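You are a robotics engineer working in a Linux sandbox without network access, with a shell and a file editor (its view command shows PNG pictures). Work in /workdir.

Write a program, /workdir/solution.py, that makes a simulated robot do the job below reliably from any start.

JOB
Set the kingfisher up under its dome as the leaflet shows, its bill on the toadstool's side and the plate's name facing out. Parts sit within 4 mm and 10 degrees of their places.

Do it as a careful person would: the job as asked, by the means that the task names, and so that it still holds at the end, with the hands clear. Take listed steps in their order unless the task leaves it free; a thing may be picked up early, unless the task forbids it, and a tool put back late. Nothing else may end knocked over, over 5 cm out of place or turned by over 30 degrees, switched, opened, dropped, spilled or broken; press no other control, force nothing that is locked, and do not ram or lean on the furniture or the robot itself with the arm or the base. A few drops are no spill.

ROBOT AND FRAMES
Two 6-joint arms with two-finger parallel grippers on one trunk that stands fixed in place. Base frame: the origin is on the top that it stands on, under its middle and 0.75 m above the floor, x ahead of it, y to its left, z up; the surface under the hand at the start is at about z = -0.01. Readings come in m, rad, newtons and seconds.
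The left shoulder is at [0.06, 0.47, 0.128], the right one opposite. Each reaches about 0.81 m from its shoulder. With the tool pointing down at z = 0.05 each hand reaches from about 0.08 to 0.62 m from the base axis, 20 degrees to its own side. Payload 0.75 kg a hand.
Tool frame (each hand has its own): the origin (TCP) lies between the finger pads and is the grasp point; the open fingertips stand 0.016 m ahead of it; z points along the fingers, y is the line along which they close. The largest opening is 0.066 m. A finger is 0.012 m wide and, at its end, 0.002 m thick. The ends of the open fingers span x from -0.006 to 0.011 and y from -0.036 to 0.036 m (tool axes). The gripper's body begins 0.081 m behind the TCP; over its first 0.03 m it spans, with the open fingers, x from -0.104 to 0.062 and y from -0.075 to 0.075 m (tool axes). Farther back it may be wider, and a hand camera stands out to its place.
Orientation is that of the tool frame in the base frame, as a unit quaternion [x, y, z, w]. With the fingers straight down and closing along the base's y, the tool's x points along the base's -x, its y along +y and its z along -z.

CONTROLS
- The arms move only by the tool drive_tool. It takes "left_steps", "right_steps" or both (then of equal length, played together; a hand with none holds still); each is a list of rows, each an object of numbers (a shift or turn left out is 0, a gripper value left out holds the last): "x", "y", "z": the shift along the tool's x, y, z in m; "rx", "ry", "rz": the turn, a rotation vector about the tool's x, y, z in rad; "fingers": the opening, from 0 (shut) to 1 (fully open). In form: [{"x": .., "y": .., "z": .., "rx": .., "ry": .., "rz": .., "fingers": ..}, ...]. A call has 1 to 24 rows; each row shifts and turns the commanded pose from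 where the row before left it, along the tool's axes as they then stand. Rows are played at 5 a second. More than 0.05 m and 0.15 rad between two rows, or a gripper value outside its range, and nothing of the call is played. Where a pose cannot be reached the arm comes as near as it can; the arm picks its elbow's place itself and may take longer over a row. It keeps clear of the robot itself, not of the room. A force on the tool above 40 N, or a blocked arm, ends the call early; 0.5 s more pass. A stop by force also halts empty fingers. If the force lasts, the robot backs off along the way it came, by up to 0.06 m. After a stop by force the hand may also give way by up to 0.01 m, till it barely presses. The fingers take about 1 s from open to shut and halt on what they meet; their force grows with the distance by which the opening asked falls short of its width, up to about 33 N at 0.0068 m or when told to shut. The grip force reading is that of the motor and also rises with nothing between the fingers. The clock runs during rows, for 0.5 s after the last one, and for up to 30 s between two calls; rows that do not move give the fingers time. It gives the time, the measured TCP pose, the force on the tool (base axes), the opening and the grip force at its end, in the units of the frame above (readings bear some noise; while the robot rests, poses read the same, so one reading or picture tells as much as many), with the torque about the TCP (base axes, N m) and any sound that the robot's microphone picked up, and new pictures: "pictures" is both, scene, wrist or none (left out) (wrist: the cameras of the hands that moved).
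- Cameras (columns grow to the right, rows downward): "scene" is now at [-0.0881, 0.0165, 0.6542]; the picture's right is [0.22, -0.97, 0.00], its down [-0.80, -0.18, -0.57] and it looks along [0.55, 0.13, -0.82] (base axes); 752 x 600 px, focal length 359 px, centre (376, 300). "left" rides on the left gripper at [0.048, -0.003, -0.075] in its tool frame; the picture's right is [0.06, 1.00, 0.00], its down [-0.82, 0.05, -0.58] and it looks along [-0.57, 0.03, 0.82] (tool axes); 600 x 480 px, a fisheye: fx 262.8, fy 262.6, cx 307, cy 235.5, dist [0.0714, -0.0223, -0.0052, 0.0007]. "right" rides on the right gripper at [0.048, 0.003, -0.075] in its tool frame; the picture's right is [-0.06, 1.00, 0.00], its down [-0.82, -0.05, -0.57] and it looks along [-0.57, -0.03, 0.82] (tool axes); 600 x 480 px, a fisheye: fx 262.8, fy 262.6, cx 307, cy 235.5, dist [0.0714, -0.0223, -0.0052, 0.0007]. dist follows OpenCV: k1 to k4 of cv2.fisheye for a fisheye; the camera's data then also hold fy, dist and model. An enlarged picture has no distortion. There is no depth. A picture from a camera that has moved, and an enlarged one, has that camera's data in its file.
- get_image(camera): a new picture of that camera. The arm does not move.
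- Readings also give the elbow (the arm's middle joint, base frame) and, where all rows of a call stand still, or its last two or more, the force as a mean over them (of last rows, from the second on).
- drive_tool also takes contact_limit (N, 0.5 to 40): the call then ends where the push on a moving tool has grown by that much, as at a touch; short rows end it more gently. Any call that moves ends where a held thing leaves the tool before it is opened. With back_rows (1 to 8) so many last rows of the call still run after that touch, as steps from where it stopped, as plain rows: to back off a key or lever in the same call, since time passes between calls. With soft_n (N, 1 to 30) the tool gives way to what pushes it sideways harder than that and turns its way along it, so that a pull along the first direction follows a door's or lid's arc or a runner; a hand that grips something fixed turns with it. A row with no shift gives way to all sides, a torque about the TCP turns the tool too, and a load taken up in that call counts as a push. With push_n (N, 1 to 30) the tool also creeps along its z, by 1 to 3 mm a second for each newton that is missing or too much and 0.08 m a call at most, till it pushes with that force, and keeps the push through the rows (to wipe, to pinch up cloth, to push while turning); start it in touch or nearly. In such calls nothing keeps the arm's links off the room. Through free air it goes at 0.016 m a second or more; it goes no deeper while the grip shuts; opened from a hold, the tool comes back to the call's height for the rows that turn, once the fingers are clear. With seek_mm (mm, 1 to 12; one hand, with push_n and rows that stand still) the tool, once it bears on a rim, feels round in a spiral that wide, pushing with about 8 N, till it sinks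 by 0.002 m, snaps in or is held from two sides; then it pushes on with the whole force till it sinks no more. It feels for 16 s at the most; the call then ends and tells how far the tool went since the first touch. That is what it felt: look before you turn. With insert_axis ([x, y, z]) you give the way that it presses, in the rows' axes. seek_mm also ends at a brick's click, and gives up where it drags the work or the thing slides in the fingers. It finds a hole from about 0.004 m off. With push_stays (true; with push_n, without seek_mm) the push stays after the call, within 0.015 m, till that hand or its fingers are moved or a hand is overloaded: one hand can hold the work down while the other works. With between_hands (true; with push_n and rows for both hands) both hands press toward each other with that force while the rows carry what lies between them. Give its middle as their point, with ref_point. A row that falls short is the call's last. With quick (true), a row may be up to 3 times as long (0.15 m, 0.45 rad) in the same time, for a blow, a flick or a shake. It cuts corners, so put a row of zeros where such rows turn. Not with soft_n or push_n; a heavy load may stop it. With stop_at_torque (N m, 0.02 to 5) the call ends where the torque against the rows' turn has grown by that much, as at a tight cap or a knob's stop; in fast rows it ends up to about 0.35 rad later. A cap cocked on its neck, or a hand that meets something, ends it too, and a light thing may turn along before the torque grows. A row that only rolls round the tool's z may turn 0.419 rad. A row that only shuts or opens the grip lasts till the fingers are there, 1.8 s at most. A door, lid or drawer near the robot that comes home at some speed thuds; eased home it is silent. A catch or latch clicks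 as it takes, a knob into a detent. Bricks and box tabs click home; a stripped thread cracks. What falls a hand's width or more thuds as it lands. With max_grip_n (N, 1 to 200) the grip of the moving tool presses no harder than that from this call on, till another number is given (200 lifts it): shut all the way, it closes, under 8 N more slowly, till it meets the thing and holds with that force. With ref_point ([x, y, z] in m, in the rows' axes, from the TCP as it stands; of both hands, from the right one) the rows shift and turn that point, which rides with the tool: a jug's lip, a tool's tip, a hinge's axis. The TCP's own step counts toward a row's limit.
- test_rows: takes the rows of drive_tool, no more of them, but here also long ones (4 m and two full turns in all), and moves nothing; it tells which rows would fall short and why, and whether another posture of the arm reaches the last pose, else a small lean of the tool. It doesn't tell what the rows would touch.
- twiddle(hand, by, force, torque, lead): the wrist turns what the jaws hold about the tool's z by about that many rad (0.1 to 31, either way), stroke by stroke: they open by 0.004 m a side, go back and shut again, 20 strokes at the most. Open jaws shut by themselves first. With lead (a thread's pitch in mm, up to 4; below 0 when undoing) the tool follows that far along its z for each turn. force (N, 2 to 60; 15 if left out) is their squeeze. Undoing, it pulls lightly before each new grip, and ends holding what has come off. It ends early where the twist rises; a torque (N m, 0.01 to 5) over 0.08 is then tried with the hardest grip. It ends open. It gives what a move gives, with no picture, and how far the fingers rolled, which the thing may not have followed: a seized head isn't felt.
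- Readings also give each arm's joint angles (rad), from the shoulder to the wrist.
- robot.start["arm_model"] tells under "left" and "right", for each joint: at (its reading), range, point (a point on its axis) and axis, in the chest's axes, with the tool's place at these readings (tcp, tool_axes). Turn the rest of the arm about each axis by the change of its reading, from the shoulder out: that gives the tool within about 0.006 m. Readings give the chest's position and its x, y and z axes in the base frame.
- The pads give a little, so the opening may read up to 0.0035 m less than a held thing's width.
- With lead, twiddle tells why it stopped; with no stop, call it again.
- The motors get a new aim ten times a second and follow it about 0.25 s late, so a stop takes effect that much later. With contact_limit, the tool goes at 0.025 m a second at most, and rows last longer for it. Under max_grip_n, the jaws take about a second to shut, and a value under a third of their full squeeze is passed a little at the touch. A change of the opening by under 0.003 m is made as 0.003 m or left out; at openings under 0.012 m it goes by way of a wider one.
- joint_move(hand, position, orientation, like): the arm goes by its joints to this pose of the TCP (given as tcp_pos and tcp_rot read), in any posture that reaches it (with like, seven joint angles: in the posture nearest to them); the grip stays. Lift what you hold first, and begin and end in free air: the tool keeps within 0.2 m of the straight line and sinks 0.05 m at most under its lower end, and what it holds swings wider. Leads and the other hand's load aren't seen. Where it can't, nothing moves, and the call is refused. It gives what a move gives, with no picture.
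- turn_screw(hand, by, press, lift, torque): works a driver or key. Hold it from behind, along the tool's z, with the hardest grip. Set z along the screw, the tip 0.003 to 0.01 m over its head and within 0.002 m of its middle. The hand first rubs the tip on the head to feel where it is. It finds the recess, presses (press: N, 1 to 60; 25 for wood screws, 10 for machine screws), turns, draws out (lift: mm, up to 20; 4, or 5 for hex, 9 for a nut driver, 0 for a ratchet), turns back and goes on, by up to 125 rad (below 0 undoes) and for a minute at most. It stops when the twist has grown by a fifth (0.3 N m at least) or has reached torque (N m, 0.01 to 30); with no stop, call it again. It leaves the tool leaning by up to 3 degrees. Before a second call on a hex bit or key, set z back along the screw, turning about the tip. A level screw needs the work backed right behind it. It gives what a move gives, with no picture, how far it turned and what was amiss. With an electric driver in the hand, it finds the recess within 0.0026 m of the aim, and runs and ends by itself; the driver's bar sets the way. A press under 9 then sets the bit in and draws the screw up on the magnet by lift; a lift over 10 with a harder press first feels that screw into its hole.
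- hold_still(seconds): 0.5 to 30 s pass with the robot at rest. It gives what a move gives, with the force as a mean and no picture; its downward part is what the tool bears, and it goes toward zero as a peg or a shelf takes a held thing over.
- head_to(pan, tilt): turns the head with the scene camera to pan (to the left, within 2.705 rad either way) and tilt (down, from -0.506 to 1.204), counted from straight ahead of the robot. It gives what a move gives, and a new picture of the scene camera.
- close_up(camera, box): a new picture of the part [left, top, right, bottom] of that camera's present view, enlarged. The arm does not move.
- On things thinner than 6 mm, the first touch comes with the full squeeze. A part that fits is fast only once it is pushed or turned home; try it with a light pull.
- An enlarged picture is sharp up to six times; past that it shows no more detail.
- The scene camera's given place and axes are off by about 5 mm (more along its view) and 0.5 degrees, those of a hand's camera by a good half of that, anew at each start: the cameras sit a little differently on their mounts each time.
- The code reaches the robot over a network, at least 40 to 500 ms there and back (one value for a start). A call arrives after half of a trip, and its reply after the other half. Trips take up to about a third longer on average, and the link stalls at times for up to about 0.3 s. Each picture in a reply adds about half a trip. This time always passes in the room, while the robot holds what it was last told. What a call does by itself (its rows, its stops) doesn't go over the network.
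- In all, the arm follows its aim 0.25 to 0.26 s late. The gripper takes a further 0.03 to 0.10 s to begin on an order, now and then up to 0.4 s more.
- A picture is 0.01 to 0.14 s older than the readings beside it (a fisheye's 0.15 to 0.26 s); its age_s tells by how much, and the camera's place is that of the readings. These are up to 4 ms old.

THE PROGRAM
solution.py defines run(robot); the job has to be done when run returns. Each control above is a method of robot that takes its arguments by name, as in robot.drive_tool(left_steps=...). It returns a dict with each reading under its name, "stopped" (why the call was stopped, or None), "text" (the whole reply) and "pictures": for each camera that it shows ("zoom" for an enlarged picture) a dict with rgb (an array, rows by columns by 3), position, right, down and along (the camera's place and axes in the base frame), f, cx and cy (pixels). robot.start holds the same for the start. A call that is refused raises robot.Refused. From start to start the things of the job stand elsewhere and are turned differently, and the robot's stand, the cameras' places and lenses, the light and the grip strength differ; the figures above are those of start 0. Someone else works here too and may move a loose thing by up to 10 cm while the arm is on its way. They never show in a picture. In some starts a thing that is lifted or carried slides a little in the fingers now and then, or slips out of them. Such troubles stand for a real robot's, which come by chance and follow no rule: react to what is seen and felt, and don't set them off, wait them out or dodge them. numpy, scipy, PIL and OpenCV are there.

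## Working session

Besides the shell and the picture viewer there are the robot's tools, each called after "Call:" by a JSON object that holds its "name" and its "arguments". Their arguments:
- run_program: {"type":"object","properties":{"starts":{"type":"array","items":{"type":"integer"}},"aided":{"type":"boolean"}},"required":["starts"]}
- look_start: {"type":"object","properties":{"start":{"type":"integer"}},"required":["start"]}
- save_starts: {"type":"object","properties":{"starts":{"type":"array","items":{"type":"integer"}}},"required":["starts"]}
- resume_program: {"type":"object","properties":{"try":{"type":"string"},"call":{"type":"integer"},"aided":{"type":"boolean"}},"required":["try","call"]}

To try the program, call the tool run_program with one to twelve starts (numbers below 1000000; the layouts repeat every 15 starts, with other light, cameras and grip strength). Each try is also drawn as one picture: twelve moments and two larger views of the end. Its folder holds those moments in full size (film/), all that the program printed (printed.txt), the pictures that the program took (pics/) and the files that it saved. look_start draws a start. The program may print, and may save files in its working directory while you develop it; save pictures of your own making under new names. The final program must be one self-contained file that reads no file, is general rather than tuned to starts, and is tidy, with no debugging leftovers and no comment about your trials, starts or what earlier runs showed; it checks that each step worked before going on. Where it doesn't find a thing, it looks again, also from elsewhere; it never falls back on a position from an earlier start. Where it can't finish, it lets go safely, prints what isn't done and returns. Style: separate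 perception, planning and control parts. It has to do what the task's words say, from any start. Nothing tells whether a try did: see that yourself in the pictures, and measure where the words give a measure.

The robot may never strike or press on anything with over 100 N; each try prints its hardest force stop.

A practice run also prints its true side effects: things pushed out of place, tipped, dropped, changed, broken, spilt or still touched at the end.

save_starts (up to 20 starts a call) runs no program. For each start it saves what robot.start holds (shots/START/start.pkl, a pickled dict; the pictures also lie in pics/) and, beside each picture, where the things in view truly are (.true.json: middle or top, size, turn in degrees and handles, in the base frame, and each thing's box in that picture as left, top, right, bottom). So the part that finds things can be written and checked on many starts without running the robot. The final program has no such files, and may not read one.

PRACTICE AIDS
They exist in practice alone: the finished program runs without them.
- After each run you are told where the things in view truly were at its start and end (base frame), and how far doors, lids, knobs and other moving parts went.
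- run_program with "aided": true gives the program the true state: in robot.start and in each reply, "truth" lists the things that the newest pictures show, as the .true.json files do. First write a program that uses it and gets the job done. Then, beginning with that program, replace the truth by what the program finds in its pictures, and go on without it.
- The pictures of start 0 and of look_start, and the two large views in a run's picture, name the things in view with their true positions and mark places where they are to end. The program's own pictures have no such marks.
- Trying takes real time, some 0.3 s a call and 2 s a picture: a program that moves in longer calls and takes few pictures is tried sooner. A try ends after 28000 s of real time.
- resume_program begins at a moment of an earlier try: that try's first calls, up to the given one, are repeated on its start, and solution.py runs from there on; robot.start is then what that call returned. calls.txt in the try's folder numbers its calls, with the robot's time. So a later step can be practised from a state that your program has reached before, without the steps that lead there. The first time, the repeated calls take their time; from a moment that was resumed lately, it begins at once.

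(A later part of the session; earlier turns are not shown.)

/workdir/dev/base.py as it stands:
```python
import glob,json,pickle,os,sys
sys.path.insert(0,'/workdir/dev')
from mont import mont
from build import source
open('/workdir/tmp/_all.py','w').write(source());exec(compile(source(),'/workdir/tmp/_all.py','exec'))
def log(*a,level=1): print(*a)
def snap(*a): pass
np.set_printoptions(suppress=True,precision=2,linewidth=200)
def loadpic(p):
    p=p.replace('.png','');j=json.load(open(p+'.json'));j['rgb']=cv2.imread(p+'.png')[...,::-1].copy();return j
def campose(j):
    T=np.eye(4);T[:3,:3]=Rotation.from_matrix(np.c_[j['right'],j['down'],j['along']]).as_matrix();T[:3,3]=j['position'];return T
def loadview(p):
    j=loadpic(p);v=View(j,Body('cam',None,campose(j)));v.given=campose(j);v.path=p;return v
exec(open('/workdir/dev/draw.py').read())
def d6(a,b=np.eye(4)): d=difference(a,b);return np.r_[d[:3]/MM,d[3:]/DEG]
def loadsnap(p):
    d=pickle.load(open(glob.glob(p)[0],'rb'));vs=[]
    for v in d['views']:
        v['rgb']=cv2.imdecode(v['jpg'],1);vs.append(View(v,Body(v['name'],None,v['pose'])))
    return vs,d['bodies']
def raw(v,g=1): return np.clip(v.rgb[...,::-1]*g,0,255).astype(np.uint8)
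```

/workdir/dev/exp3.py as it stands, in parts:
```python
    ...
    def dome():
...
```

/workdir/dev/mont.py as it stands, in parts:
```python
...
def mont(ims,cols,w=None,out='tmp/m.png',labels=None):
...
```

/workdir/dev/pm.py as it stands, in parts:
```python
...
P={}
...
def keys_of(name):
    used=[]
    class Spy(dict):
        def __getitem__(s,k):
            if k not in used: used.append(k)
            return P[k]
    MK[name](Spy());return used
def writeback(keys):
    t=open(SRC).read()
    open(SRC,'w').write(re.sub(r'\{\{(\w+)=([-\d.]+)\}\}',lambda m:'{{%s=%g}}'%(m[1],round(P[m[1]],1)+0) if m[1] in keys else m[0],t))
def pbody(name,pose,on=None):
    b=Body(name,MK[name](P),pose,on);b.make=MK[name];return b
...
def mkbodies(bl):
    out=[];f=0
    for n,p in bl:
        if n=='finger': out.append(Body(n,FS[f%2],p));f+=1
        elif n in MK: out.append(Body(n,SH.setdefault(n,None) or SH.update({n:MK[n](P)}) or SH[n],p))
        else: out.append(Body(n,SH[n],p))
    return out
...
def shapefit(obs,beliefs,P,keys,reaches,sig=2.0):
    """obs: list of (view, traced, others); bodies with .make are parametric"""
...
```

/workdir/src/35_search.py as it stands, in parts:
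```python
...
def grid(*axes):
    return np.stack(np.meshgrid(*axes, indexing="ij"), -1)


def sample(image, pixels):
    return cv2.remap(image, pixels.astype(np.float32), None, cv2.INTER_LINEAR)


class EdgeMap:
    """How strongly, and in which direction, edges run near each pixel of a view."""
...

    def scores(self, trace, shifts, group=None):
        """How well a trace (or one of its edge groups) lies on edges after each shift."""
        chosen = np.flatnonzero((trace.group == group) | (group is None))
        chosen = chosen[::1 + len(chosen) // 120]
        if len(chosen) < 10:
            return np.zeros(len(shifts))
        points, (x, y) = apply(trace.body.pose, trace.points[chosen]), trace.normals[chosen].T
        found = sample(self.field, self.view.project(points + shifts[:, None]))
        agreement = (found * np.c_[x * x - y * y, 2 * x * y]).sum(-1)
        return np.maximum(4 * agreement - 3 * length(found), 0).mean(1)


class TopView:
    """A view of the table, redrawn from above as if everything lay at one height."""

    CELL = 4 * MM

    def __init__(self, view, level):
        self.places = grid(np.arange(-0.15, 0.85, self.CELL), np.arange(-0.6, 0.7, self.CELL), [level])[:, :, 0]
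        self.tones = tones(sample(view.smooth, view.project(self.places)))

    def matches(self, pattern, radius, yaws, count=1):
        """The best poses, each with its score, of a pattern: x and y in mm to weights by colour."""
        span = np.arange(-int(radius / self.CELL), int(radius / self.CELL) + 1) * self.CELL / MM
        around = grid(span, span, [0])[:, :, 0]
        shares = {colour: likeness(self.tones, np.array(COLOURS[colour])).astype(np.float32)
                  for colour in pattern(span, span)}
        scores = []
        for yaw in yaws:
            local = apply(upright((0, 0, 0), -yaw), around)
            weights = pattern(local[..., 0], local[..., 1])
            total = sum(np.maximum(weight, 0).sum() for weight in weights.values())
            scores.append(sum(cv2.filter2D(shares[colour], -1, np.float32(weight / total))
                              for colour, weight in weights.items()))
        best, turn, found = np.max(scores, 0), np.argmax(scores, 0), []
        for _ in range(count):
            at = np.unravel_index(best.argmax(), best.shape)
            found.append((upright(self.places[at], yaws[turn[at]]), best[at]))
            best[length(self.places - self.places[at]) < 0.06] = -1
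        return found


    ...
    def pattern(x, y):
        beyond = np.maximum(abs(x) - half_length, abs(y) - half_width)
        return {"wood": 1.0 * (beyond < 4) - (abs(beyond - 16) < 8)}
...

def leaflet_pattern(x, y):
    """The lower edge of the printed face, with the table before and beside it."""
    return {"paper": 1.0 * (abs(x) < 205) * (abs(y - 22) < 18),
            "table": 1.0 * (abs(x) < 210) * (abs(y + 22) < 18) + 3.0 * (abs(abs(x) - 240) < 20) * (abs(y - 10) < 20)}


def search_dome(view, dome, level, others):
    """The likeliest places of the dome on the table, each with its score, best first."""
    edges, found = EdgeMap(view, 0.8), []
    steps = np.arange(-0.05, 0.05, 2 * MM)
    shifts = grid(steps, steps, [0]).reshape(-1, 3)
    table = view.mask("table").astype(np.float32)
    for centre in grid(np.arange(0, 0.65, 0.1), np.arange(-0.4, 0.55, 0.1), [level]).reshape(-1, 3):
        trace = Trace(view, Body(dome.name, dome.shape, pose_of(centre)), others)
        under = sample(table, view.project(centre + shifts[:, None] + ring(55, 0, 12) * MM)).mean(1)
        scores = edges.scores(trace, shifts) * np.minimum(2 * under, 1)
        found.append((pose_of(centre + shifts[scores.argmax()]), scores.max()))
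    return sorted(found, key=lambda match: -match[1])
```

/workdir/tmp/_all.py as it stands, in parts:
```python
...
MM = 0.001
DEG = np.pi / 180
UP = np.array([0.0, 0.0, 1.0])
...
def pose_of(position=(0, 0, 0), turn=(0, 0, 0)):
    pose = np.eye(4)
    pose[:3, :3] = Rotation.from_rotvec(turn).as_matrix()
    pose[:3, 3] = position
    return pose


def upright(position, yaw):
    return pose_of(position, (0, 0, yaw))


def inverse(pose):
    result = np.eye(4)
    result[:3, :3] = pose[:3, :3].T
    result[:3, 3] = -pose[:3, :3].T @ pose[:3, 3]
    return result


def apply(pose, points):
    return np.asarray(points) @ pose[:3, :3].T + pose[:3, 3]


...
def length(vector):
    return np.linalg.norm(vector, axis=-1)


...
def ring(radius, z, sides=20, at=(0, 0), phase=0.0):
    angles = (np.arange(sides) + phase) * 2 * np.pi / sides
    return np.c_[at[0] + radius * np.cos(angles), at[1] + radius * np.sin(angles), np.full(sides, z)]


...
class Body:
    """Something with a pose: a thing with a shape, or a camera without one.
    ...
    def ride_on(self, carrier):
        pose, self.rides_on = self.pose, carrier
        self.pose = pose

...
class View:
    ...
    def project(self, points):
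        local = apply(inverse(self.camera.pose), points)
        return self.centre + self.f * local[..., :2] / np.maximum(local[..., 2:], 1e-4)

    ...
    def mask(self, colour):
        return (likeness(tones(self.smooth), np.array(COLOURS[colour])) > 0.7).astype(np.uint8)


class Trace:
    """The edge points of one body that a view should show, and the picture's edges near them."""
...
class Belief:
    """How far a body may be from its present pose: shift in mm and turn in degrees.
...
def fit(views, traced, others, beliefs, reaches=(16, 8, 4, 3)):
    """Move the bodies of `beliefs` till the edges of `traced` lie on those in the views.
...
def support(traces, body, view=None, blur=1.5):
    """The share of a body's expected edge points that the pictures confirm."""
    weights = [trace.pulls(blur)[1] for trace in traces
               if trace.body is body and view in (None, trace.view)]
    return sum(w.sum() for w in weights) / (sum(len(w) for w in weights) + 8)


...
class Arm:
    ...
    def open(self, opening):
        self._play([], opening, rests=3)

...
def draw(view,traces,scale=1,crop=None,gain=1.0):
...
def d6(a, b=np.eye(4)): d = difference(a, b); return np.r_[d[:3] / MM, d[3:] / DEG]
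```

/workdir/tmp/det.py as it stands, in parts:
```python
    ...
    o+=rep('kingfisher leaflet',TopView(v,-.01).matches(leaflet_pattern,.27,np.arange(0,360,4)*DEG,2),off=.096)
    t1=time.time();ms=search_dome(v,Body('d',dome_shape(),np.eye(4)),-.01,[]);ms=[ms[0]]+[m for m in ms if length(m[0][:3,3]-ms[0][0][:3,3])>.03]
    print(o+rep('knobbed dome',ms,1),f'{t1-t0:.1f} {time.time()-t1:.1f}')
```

```bash
cd /workdir; python3 - <<'E'
s=open('src/35_search.py').read()
a=s.index('    def scores(');b=s.index('class TopView')
s=s[:a]+'''    def best(self, trace, moves, count=1, group=None):
        """The moves that lay a trace (or one of its edge groups) on edges best, with their scores."""
        chosen = np.flatnonzero((trace.group == group) | (group is None))
        chosen = chosen[::1 + len(chosen) // 150]
        if len(chosen) < 10:
            return []
        points, (x, y) = apply(trace.body.pose, trace.points[chosen]), trace.normals[chosen].T
        pixels = self.view.project(points @ moves[:, :3, :3].transpose(0, 2, 1) + moves[:, None, :3, 3])
        found = sample(self.field, pixels)
        agreement = (found * np.c_[x * x - y * y, 2 * x * y]).sum(-1)
        scores, matches = np.maximum(4 * agreement - 3 * length(found), 0).mean(1), []
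        for _ in range(count):
            at = scores.argmax()
            matches.append((moves[at], scores[at]))
            scores[length(pixels[:, ::8] - pixels[at, ::8]).mean(1) < 8] = -1
        return matches


'''+s[b:]
s=s.replace('''def sample(''','''def span(limit, step):
    return np.arange(-round(limit / step), round(limit / step) + 1) * step


def moves_in(frame, x=(0,), y=(0,), z=(0,), rx=(0,), ry=(0,), rz=(0,)):
    """Every combination of these shifts (mm) and turns (degrees) in a frame, as poses."""
    combined = grid(x, y, z, rx, ry, rz).reshape(-1, 6)
    moves = np.tile(np.eye(4), (len(combined), 1, 1))
    moves[:, :3, :3] = Rotation.from_rotvec(combined[:, 3:] * DEG).as_matrix()
    moves[:, :3, 3] = combined[:, :3] * MM
    return frame @ moves @ inverse(frame)


def sample(''')
s=s.replace('''        span = np.arange(-int(radius / self.CELL), int(radius / self.CELL) + 1) * self.CELL / MM
        around = grid(span, span, [0])[:, :, 0]''','''        steps = span(radius, self.CELL) / MM
        around = grid(steps, steps, [0])[:, :, 0]''').replace('pattern(span, span)','pattern(steps, steps)')
a=s.index('def leaflet_pattern')
s=s[:a]+'''def leaflet_pattern(x, y):
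    """The lower edge of the printed face, with the table before it."""
    before = (abs(x) < 210) * (abs(y + 22) < 18)
    beside = (abs(abs(x) - 240) < 20) * (abs(y - 15) < 20)
    return {"paper": 1.0 * (abs(x) < 205) * (abs(y - 22) < 18) - before - 3.0 * beside, "table": 0.5 * before}


def search_dome(view, dome, level, others):
    """The likeliest place of the dome on the table, and its score."""
    edges, found = EdgeMap(view, 0.8), [(dome.pose, 0.0)]
    moves = moves_in(np.eye(4), span(50, 2), span(50, 2))
    table = view.mask("table").astype(np.float32)
    for centre in grid(np.arange(0, 0.65, 0.1), np.arange(-0.4, 0.55, 0.1), [level]).reshape(-1, 3):
        trace = Trace(view, Body(dome.name, dome.shape, pose_of(centre)), others)
        for move, score in edges.best(trace, moves):
            pose = move @ pose_of(centre)
            on_table = sample(table, view.project(apply(pose, ring(55, 0)[None] * MM))).mean()
            found.append((pose, score * min(2 * on_table, len(trace.points) / 60, 1)))
    return max(found, key=lambda match: match[1])


'''
open('src/35_search.py','w').write(s)
s=open('tmp/det.py').read()
s=s.replace("ms=[ms[0]]+[m for m in ms if length(m[0][:3,3]-ms[0][0][:3,3])>.03]","ms=[ms,ms]")
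open('tmp/det.py','w').write(s)
E
python3 tmp/det.py | cut -d'|' -f1,5,6 | cut -c1-42 | paste - - - > tmp/det.txt &
cat > tmp/fd.py <<'E'
import sys,time;sys.path.insert(0,'dev')
from pm import *
obs=[];bel=[];V=[];parts=[];tags='h80 h35 at l30 o130 o60 o20 end'.split();H0=[]
P.update(k_r0=9,k_z0=174,k_r1=13.7,k_z1=178,k_r2=13.7,k_z2=185,k_r3=10,d_ri=66.3,d_rz=0)
for tag in tags:
    vs,b=loadsnap(f'runs/008_start0/snap/*dome_{tag}.pkl');B=mkbodies(b[1:]);vs=vs[:2]
    hand=[o for o in B if o.name=='left'][0];vs[0].camera.ride_on(hand);H0.append(hand.pose)
    for o in B:
        if o.name=='finger': o.ride_on(hand)
    d=pbody('dome',upright(dict(l30=(.249,-.12,.012),o130=(.334,.105,.141),o60=(.338,.102,.069),o20=(.338,.106,.024),end=(.339,.109,.017)).get(tag,(.246,-.123,-.01))+np.array([.0035,.0055,-.005 if tag[0] in 'oe' else -.0068]),0))
    tab=tag in('h80','h35','at');host=[] if tab or tag=='l30' else [B[0]]
    if host: fit(vs[1:],host,B,[Belief(host[0],(2,2,.05),(.05,.05,2))],(6,3))
    fit(vs[1:],[d],B,[Belief(d,(3,3,.1),(.3,.3,.01) if tab else (2,2,.01),pose_of(UP*.095))],(16,8,4))
    t0=time.time();E=EdgeMap(vs[0],1.5);K=hand.camera.pose.copy();K[:3,3]=apply(d.pose,UP*.181);res=[];h0=hand.pose
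    for m,s in E.best(Trace(vs[0],d,B),moves_in(K,span(20,.7),span(20,.7),span(12,4)),3,1):
        hand.pose=inverse(m)@h0
        for m2,s2 in E.best(Trace(vs[0],d,B),moves_in(K,z=span(3,1.5),rx=span(7,.35),ry=span(7,.35)),2): res.append((s,s2,inverse(m2)@hand.pose))
    print(tag,np.array([r[:2] for r in res]).ravel(),round(time.time()-t0,1));hand.pose=max(res,key=lambda r:r[0]+r[1])[2]
    bel+=[Belief(hand,3,1),Belief(d,(3,3,.05),(.3,.3,.01) if tab else (2,2,.01))]
    for v in vs: obs.append((v,[d],B));V.append(v)
    parts.append((d,hand))
ks=keys_of('dome');tr=shapefit(obs,bel,P,ks,(6,5,4,3,3),sig=1.5);writeback(ks)
for i,(p,h) in enumerate(parts): print(np.array([support(tr,p,v) for v in V[2*i:2*i+2]]),d6(p.pose),d6(inverse(h.pose)@p.pose@pose_of(UP*.181))[:3],d6(h.local,H0[i]))
mont([cv2.resize(draw(V[i],tr,gain=1.2),(600,600)) for i in (0,2,4,8,12,14,13,15)],4,450)
E
python3 tmp/fd.py; wait; cat tmp/det.txt
```

```text
  0 |   5  -0 0.80 0.75 |   5   0 0.59 0.5	  1 |   8   3 0.76 0.65 |   4   0 0.49 0.4	  2 |   9   1 0.68 0.60 |   5   0 0.53 0.5
  3 |   4  -0 0.79 0.79 |   4   0 0.58 0.5	  4 |  19  -1 0.77 0.68 |  13   0 0.58 0.5	  5 |  10   1 0.77 0.74 |   9   0 0.61 0.6
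  6 | ------- 0.80 0.64 |  13   0 0.49 0.4	  7 |  12   0 0.79 0.64 |  11   0 0.55 0.5	  8 |  18   2 0.74 0.66 |  11   0 0.60 0.6
  9 |   4   1 0.79 0.73 |   4   0 0.56 0.5	 10 | ------- 0.71 0.65 |   4   0 0.59 0.5	 11 |   7  -1 0.78 0.74 |   4   0 0.58 0.5
 12 |   5   1 0.78 0.63 |   1   0 0.40 0.4	 13 | ------- 0.75 0.66 |   6   0 0.54 0.5	 14 |   5   0 0.81 0.70 |   7   0 0.56 0.5
 15 |   7  -0 0.81 0.80 |   8   0 0.58 0.5	 16 |   4  -1 0.73 0.63 |  10   0 0.47 0.4	 17 |   7   1 0.69 0.60 |   9   0 0.56 0.5
 18 |  12  -0 0.79 0.76 |   9   0 0.55 0.5	 19 |  11  -1 0.76 0.66 |   6   0 0.45 0.4	 20 |   7   1 0.78 0.75 |   2   0 0.63 0.6
 21 | ------- 0.80 0.68 |   0   0 0.61 0.6	 22 | ------- 0.81 0.65 |   4   0 0.56 0.5	 23 |  18   2 0.75 0.63 |   9   0 0.61 0.6
 24 |  12   1 0.78 0.75 |  12   0 0.54 0.5	 25 |  11   1 0.75 0.73 |   5   0 0.53 0.5	 26 |   8  -1 0.80 0.63 |   6   0 0.51 0.5
 27 |   7   1 0.75 0.61 |   8   0 0.51 0.5	 28 | ------- 0.77 0.67 |   6   0 0.51 0.5	 29 |  19   0 0.78 0.74 |   8   0 0.56 0.5
 30 | ------- 0.80 0.73 |   4   0 0.50 0.5	 31 | ------- 0.74 0.64 |   6   0 0.57 0.5	 32 | 232 -67 0.72 0.69 |   4   0 0.64 0.6
 33 | ------- 0.83 0.77 |  15   0 0.54 0.5	 34 |  12  -1 0.75 0.64 |   8   0 0.48 0.4	Traceback (most recent call last):
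  File "/workdir/tmp/fd.py", line 14, in <module>
    t0=time.time();E=EdgeMap(vs[0],1.5);K=hand.camera.pose.copy();K[:3,3]=apply(d.pose,UP*.181);res=[];h0=hand.pose
                                          ^^^^^^^^^^^
AttributeError: 'Body' object has no attribute 'camera'
```

View /workdir/tmp/m.png

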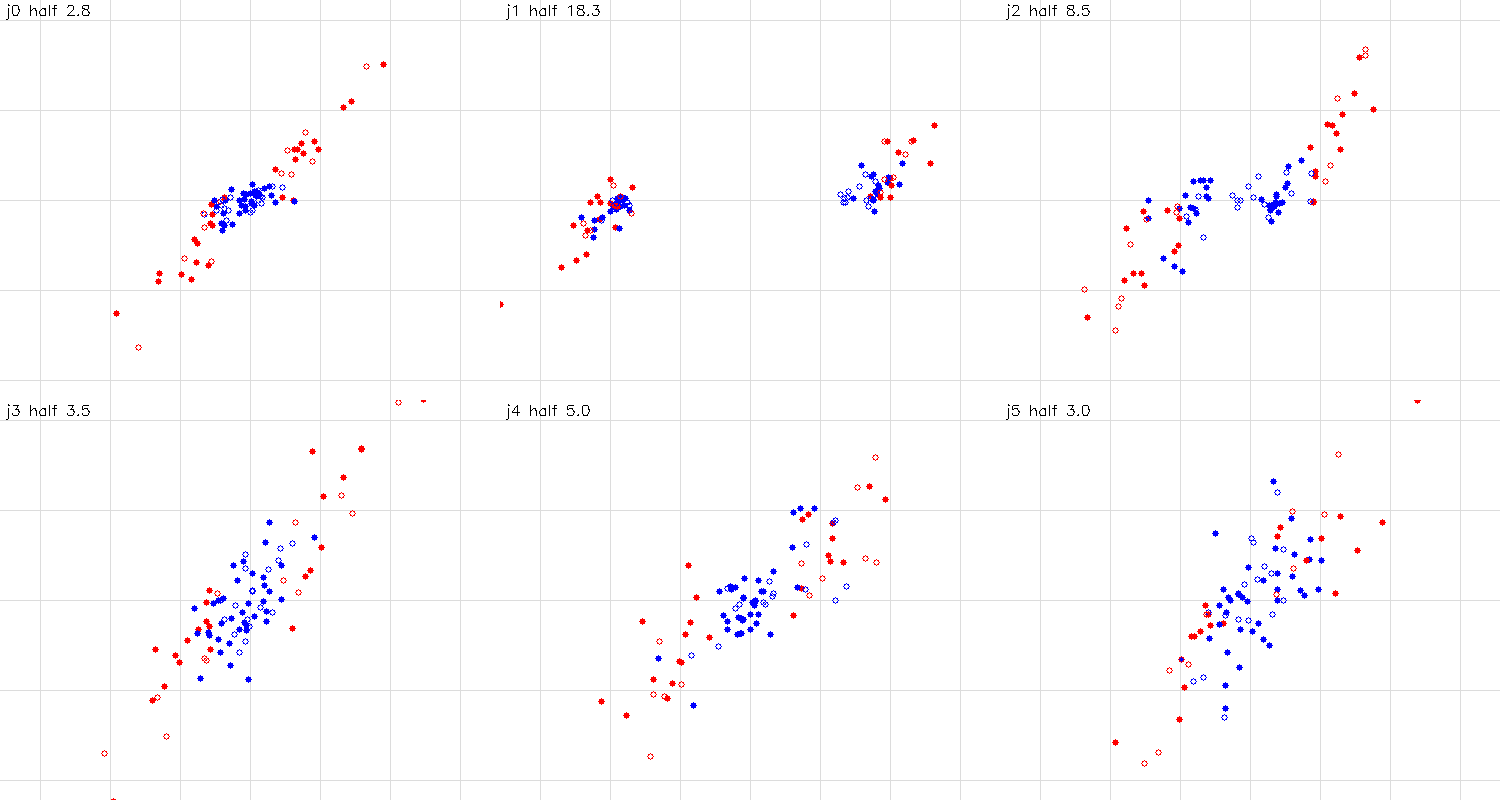

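```bash
cd /workdir && wc -l src/*.py dev/*.py && cat src/00* src/10_geom.py src/20_shapes.py
```

```text
   81 src/10_geom.py
  145 src/20_shapes.py
  128 src/25_models.py
  238 src/30_track.py
  118 src/35_search.py
   76 src/40_eyes.py
   47 src/50_chain.py
  104 src/60_arm.py
   22 dev/base.py
   11 dev/build.py
   28 dev/devlog.py
   11 dev/draw.py
   45 dev/exlib.py
   45 dev/exp1.py
   59 dev/exp2.py
   92 dev/exp3.py
   17 dev/exp4.py
   22 dev/kin0.py
   12 dev/mont.py
   97 dev/pm.py
 1398 total
import itertools
from dataclasses import dataclass

import cv2
import numpy as np
from scipy.ndimage import gaussian_filter1d, uniform_filter1d
from scipy.spatial import ConvexHull
from scipy.spatial.transform import Rotation

MM = 0.001
DEG = np.pi / 180
UP = np.array([0.0, 0.0, 1.0])


class Failure(Exception):
    """A step did not work."""


# ----------------------------------------------------------------------------
# Geometry: poses are 4 x 4 matrices
# ----------------------------------------------------------------------------

def pose_of(position=(0, 0, 0), turn=(0, 0, 0)):
    pose = np.eye(4)
    pose[:3, :3] = Rotation.from_rotvec(turn).as_matrix()
    pose[:3, 3] = position
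    return pose


def upright(position, yaw):
    return pose_of(position, (0, 0, yaw))


def inverse(pose):
    result = np.eye(4)
    result[:3, :3] = pose[:3, :3].T
    result[:3, 3] = -pose[:3, :3].T @ pose[:3, 3]
    return result


def apply(pose, points):
    return np.asarray(points) @ pose[:3, :3].T + pose[:3, 3]


def nudged(pose, shift=(0, 0, 0), turn=(0, 0, 0)):
    """The pose shifted, and turned about its own origin, along the base's axes."""
    result = pose_of(pose[:3, 3] + shift, turn)
    result[:3, :3] = result[:3, :3] @ pose[:3, :3]
    return result


def raised(pose, height):
    return nudged(pose, UP * height)


def difference(pose, other):
    """The shift and turn (six numbers, base axes) that take `other` to `pose`."""
    turn = Rotation.from_matrix(pose[:3, :3] @ other[:3, :3].T).as_rotvec()
    return np.r_[pose[:3, 3] - other[:3, 3], turn]


def length(vector):
    return np.linalg.norm(vector, axis=-1)


def unit(vector):
    return vector / np.maximum(length(vector), 1e-12)[..., None]


def yaw_of(pose):
    return np.arctan2(pose[1, 0] - pose[0, 1], pose[0, 0] + pose[1, 1])


def lean_of(pose):
    return np.arccos(np.clip(pose[2, 2], -1, 1))


def wrapped(angle):
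    return (angle + np.pi) % (2 * np.pi) - np.pi


# ----------------------------------------------------------------------------
# Perception: shapes, built from convex solids and measured in millimetres
# ----------------------------------------------------------------------------

class Edges:
    """Points along edges, each with its direction and the normals of its two faces."""

    def __init__(self, starts, ends, first, second, colour, creases):
        spans = ends - starts
        spacing = max(0.5 * MM, np.ptp(starts, axis=0).max() / 80)
        counts = np.ceil(length(spans) / spacing).astype(int)
        edge = np.repeat(np.arange(len(spans)), counts)
        along = np.concatenate([(np.arange(n) + 0.5) / n for n in counts])
        self.points = starts[edge] + along[:, None] * spans[edge]
        self.tangents = unit(spans)[edge]
        self.first, self.second = first[edge], second[edge]
        self.creases = creases[edge]
        self.colour = colour

    def seen_from(self, eye):
        """Points, directions, outward directions and is-outline flags of the edges that show."""
        rays = unit(eye - self.points)
        first, second = (rays * self.first).sum(1), (rays * self.second).sum(1)
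        outline = first * second < 0
        shown = outline | (self.creases & (first > 0.12) & (second > 0.12))
        outward = self.first * abs(second)[:, None] + self.second * abs(first)[:, None]
        return self.points[shown], self.tangents[shown], outward[shown], outline[shown]


class Solid:
    """The convex hull of some corners. One without a colour hides things but is not traced."""

    def __init__(self, corners, colour=None, creases=False):
        self.corners = np.asarray(corners, float) * MM
        self.colour = colour
        hull = ConvexHull(self.corners)
        self.planes = np.unique(hull.equations.round(7), axis=0)
        self.centre = (self.corners.min(0) + self.corners.max(0)) / 2
        self.radius = length(self.corners - self.centre).max()
        face, corner = np.nonzero(hull.neighbors > np.arange(len(hull.neighbors))[:, None])
        first, second = hull.equations[face, :3], hull.equations[hull.neighbors[face, corner], :3]
        starts = self.corners[hull.simplices[face, (corner + 1) % 3]]
        ends = self.corners[hull.simplices[face, (corner + 2) % 3]]
        bend = (first * second).sum(1)
        real = bend < 0.9999
        self.edges = Edges(starts[real], ends[real], first[real], second[real], colour,
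                           (bend[real] < 0.4) & creases)

    def distance(self, points):
        """A lower bound of each point's distance from the solid; negative inside."""
        return (points @ self.planes[:, :3].T + self.planes[:, 3]).max(-1)

    def stretch(self, eye, rays, margin):
        """Where unit rays from the eye enter and leave the solid; they miss if entry > exit."""
        entry, leave = np.full(len(rays), np.inf), np.full(len(rays), -np.inf)
        near = length(np.cross(rays, self.centre - eye)) < self.radius + 2 * abs(margin)
        if near.any():
            slope = rays[near] @ self.planes[:, :3].T
            slope[abs(slope) < 1e-9] = 1e-9
            reach = (margin - self.planes[:, :3] @ eye - self.planes[:, 3]) / slope
            entry[near] = np.where(slope < 0, reach, 0).max(1)
            leave[near] = np.where(slope > 0, reach, np.inf).min(1)
        return entry, leave


class Hole(Edges):
    """The dark mouth of a chamfered hole; its corners run anticlockwise."""

    def __init__(self, corners):
        self.corners = np.asarray(corners, float) * MM
        ends = np.roll(self.corners, -1, axis=0)
        inward = unit(np.cross(UP, ends - self.corners))
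        super().__init__(self.corners, ends, unit(inward + UP), -inward, "hole",
                         np.ones(len(ends), bool))

    def seen_from(self, eye):
        rays = unit(eye - self.points)
        shown = ((rays * self.first).sum(1) > 0) & (rays[:, 2] > 0.25)
        return self.points[shown], self.tangents[shown], self.second[shown], self.creases[shown]


class GlassRim(Hole):
    """The middle of a pale band that shows all round, through glass."""

    WIDTH = 2.5 * MM

    def __init__(self, corners):
        super().__init__(corners)
        self.colour = "glass rim"

    def seen_from(self, eye):
        return self.points, self.tangents, self.second, ~self.creases


class Shape:
    """Solids and holes. Edges of other things within `margin` of its outline are not trusted.

    A clear shape hides nothing; a ragged one has no true edges within its own colour.
    """

    def __init__(self, solids, holes=(), margin=0.0, clear=False, ragged=False):
        self.solids, self.holes, self.margin = solids, list(holes), margin * MM
        self.clear, self.ragged = clear, ragged
        self.traced = [solid.edges for solid in solids if solid.colour] + self.holes
        self.corners = np.vstack([solid.corners for solid in solids])


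def ring(radius, z, sides=20, at=(0, 0), phase=0.0):
    angles = (np.arange(sides) + phase) * 2 * np.pi / sides
    return np.c_[at[0] + radius * np.cos(angles), at[1] + radius * np.sin(angles), np.full(sides, z)]


def turned(profile, colour=None, creases=False, **ring_options):
    """A solid of revolution from (radius, height) pairs."""
    return Solid(np.vstack([ring(r, z, **ring_options) for r, z in profile]), colour, creases)


def limb(start, end, sections, colour, sides=12):
    """Oval sections, each (share of the way, offset, half depth, half width), along a line."""
    way = np.subtract(end, start)
    deep = unit(np.cross((0, 1, 0), way))
    wide = unit(np.cross(way, deep))
    return Solid([start + share * way + (offset + depth * c) * deep + width * s * wide
                  for share, offset, depth, width in sections
                  for c, s, _ in ring(1, 0, sides, phase=0.5)], colour)


def rod(start, end, radius, colour):
    return limb(start, end, [(0, 0, radius, radius), (1, 0, radius, radius)], colour, sides=8)


def egg(centre, radii, colour):
    ball = np.vstack([ring(np.sin(angle), np.cos(angle), 16) for angle in np.linspace(0.2, np.pi - 0.2, 9)])
    return Solid(centre + ball * radii, colour)


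def box(xs, ys, zs, colour=None, creases=False):
    return Solid(list(itertools.product(xs, ys, zs)), colour, creases)


def oblong(half_x, half_y, z, at):
    return [(at[0] + sx * half_x, at[1] + sy * half_y, z)
            for sx, sy in ((1, 1), (-1, 1), (-1, -1), (1, -1))]

cat: 'src/00*': No such file or directory
```

```bash
cd /workdir && cat src/25_models.py
```

```text
# Limits of each colour's log brightness, log red/green and log blue/green.
COLOURS = {
    "table": ((4.2, 5.1), (-0.12, 0.0), (-0.40, -0.24)),
    "wood": ((3.8, 5.6), (0.22, 0.55), (-0.90, -0.42)),
    "moss": ((3.2, 5.0), (-0.2, 0.03), (-1.3, -0.45)),
    "ebony": ((2.5, 4.2), (0.02, 0.35), (-0.4, 0.0)),
    "hole": ((0.0, 3.4), (-0.2, 0.4), (-0.8, 0.1)),
    "bark": ((2.9, 4.45), (0.15, 0.5), (-0.7, -0.2)),
    "stem": ((3.0, 4.7), (-0.15, 0.15), (-1.6, -0.55)),
    "cap": ((3.0, 5.2), (0.7, 2.2), (-0.6, 0.1)),
    "cream": ((3.7, 5.6), (0.02, 0.4), (-0.6, -0.12)),
    "brass": ((3.0, 5.4), (0.05, 0.7), (-2.0, -0.7)),
    "blue": ((2.4, 5.0), (-1.9, -0.2), (-0.2, 0.4)),
    "rust": ((3.2, 4.9), (0.3, 1.0), (-1.3, -0.4)),
    "horn": ((2.5, 4.1), (-0.05, 0.35), (-0.5, 0.0)),
    "wire": ((3.0, 5.6), (-0.15, 0.4), (-0.8, 0.0)),
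    "finger": ((0.0, 4.0), (-0.1, 0.2), (-0.5, 0.05)),
    "paper": ((4.8, 5.7), (0.03, 0.2), (-0.3, -0.08)),
    "glass": ((0.0, 9.0), (-9.0, 9.0), (-9.0, 9.0)),
    "glass rim": ((0.0, 9.0), (-0.25, 0.1), (-0.5, 0.0)),
}
TONE_TOLERANCE = np.array([0.2, 0.05, 0.08])
TABLE_RGB = np.array([112.0, 120.0, 85.0])

# Places on the plinth, in mm from the middle of the moss; the plate's slot is on the -y side.
MORTISE = (6, 0)
RUSH_HOLES = ((-22, 36), (26, 36))
TOADSTOOL_HOLE = (-20, -38)
SLOT = (0, -78.5)
RIM_LEVEL = -7
WIRE_Y = 6.5


def plinth_shape():
    solids = [turned([(92, -30), (92, -26.4)], "ebony", sides=48),
              turned([(89.1, -26.4), (89.1, -9.2), (87.9, RIM_LEVEL)], "ebony", sides=48),
              turned([(62, RIM_LEVEL), (62, 0)], "moss", sides=24)]
    holes = [Hole(oblong(8.35, 5.3, -1.2, MORTISE)), Hole(oblong(15.7, 2.7, RIM_LEVEL - 1.2, SLOT)),
             Hole(ring(3.3, -1.2, at=TOADSTOOL_HOLE))]
    return Shape(solids, holes + [Hole(ring(2.25, -1.2, at=at)) for at in RUSH_HOLES], margin=-0.5)


def block_shape(half_length, half_width):
    return Shape([box((-half_length, half_length), (-half_width, half_width), (-24, 0), "wood", True)],
                 margin=-0.5)


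def stump_shape():
    """Two seven-sided columns make the fourteen ridges."""
    tiers = ([({{s_r0=18.7}}, 0), ({{s_r1=15.8}}, {{s_z1=6.6}})], [({{s_r1=15.8}}, {{s_z1=6.6}}), ({{s_r2=15.8}}, 32)])
    solids = [turned(tier, "bark", sides=7, phase=phase)
              for tier in tiers for phase in (0.25, 0.75)]
    solids.append(box((-{{s_tx=8}}, {{s_tx=8}}), (-{{s_ty=4.9}}, {{s_ty=4.9}}), ({{s_tz=-14.9}}, 0), "wood"))
    return Shape(solids, [Hole(ring({{s_hr=1.7}}, {{s_hz=30.9}}, at=(0, y))) for y in (-WIRE_Y, WIRE_Y)],
                 margin=0.2, ragged=True)


def bulrush_shape():
    return Shape([turned([({{r_p0=1.3}}, -15), ({{r_p=2}}, {{r_pz=-13.5}}), ({{r_p=2}}, 0)], "stem", sides=12),
                  turned([({{r_c=4.4}}, 0), ({{r_c=4.4}}, {{r_cz=3.8}})], "stem"),
                  turned([({{r_s0=2}}, {{r_cz=3.8}}), ({{r_s1=2}}, {{r_z0=66.3}})], "stem", sides=12),
                  turned([({{r_h0=4.1}}, {{r_z0=66.3}}), ({{r_h=6.4}}, {{r_z1=69}}), ({{r_h=6.4}}, {{r_z2=96.8}}), ({{r_h3=2.9}}, {{r_z3=101}})], "bark"),
                  turned([({{r_t=0.8}}, {{r_z3=101}}), ({{r_t=0.8}}, {{r_z4=109.7}})], "stem", sides=8)], margin=0.5)


def toadstool_shape():
    cap = [({{t_r0=9.2}}, {{t_z0=18}}), ({{t_r1=11.5}}, 20), ({{t_r2=11.9}}, 23), ({{t_r3=11.7}}, 27), ({{t_r4=8.5}}, 31), ({{t_r5=3.3}}, 34)]
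    return Shape([turned([({{t_p0=1.9}}, -15), ({{t_p=3}}, {{t_pz=-13.3}}), ({{t_p=3}}, 0)], "cream"),
                  turned([({{t_s0=6.5}}, 0), ({{t_s1=5}}, {{t_sz=6.6}})], "cream"),
                  turned([({{t_s1=5}}, {{t_sz=6.6}}), ({{t_s2=4.7}}, {{t_z0=18}})], "cream"),
                  turned(cap, "cap")], margin=0.5, ragged=True)


def bird_shape():
    """The bill points along -x; the wires hang from the origin."""
    tail, nape = (28.3, 0, 5.2), (-18.2, 0, 56.7)
    solids = [limb(tail, nape, [(0.02, {{b_s0=-1}}, {{b_d0=3.2}}, {{b_w0=7}}), (0.2, {{b_s1=-0.7}}, {{b_d1=10.4}}, {{b_w1=11.2}}), (0.42, {{b_s2=-1.3}}, {{b_d2=14.3}}, {{b_w2=14.8}}),
                                (0.68, {{b_s3=-2}}, {{b_d3=15.4}}, {{b_w3=17.3}})], "blue", 16),
              limb(tail, nape, [(0.6, {{b_s4=-2.9}}, {{b_d4=15.6}}, {{b_w4=13.3}}), (0.8, {{b_s6=-2.4}}, {{b_d6=9.4}}, {{b_w6=13.4}}), (1, {{b_s5=-0.8}}, {{b_d5=9.3}}, {{b_w5=10.5}})], "blue", 16),
              limb(tail, nape, [(0.12, {{c_s0=-8.3}}, 2, 3), (0.36, {{c_s1=-9.8}}, {{c_d1=8.6}}, {{c_w1=10.9}}), (0.56, {{c_s2=-8.1}}, {{c_d2=10.3}}, {{c_w2=12.6}}), (0.95, {{c_s3=-10.2}}, 4, 5)], "rust", 16),
              egg(({{h_x=-19.2}}, 0, {{h_z=60.3}}), ({{h_a=12.5}}, {{h_b=11.5}}, {{h_c=11.6}}), "blue"),
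              limb((-31, 0, {{l_z0=59.8}}), ({{l_x=-51.2}}, 0, {{l_z1=57.2}}), [(0, 0, {{l_d0=3.4}}, {{l_w0=3.5}}), (1, 0, {{l_d1=0.6}}, {{l_w1=0.6}})], "horn", 6)]
    for side in (-1, 1):
        ankle = np.array([{{a_x=0.1}}, side * {{a_y=5.4}}, {{a_z=2}}])
        solids.append(turned([({{w_t=1.1}}, -14), ({{w_r=1.5}}, {{w_z0=-13}}), ({{w_r=1.5}}, 0)], "wire", sides=12, at=(0, side * WIRE_Y)))
        solids.append(rod(ankle, ({{g_x=5.6}}, side * {{g_y=5.5}}, 12), {{g_r=0.8}}, "horn"))
        solids += [rod(ankle, ankle + toe, {{o_r=0.5}}, "horn")
                   for toe in (({{o_x1=-5.4}}, -{{o_y=2.5}}, {{o_z=0.1}}), ({{o_x0=-6.6}}, 0, {{o_z=0.1}}), ({{o_x1=-5.4}}, {{o_y=2.5}}, {{o_z=0.1}}), ({{o_x2=3.8}}, 0, {{o_z=0.1}}))]
    return Shape(solids, margin=0.5, ragged=True)


def plate_shape():
    return Shape([box((-{{p_x=22.7}}, {{p_x=22.7}}), (-{{p_y=1.9}}, {{p_y=1.9}}), ({{p_z0=0.2}}, {{p_z1=17.9}}), "brass", True),
                  box((-{{p_tx=15}}, {{p_tx=15}}), (-{{p_ty=1.9}}, {{p_ty=1.9}}), ({{p_tz=-9.3}}, {{p_z0=0.2}}), "brass")], margin=0.5)


def dome_shape():
    bell = [({{d_r=67.6}}, 0)] + [({{d_r=67.6}} * np.cos(angle), {{d_z=92.6}} + {{d_h=70.5}} * np.sin(angle)) for angle in np.linspace(0, 1.45, 12)]
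    knob = [({{k_r0=9}}, {{k_z0=174}}), ({{k_r1=13.4}}, {{k_z1=180.4}}), ({{k_r2=13.5}}, {{k_z2=184.8}}), ({{k_r3=10.7}}, 189)]
    return Shape([turned(bell, "glass", sides=36), turned(knob, "glass"), turned([(12, 162), (9, 174)])],
                 [GlassRim(ring({{d_ri=66.2}}, {{d_rz=-0.6}}, 48))], clear=True)


def leaflet_shape():
    """A tent of card; the origin is the middle of the printed face's lower edge."""
    return Shape([Solid([(x, y, z) for x in (-210, 210) for y, z in ((0, 0), (193, 0), (96, 265))], "paper")])


def finger_shape(side):
    root = [(-18.8, 4.4, -30), (15.3, 4.4, -30), (-15.8, 19, -30), (17.6, 19, -30)]
    tip = list(itertools.product((-2.4, 7.6), (-0.15, 1.2), (16,)))
    knuckle = list(itertools.product((-27, 25), (7, 24), (-55, -80)))
    mirror = (1, side, 1)
    return Shape([Solid(np.multiply(tip + root, mirror), "finger"),
                  Solid(np.multiply(root + knuckle, mirror) + (0, 0, 0.5))], margin=1.0)


def hand_shape():
    """The rail, the wrist, the hand camera and the housing opposite it."""
    return Shape([box((-26, 26), (-76, 76), (-108, -80)), box((-32, 32), (-36, 36), (-215, -108)),
                  box((38, 66), (-15, 10), (-100, -71)), box((-118, -26), (-24, 24), (-150, -98))],
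                 margin=3.0)


def link_shape(half_width, span):
    return Shape([box((-half_width, half_width), (-half_width, half_width), span)], margin=8.0)
```

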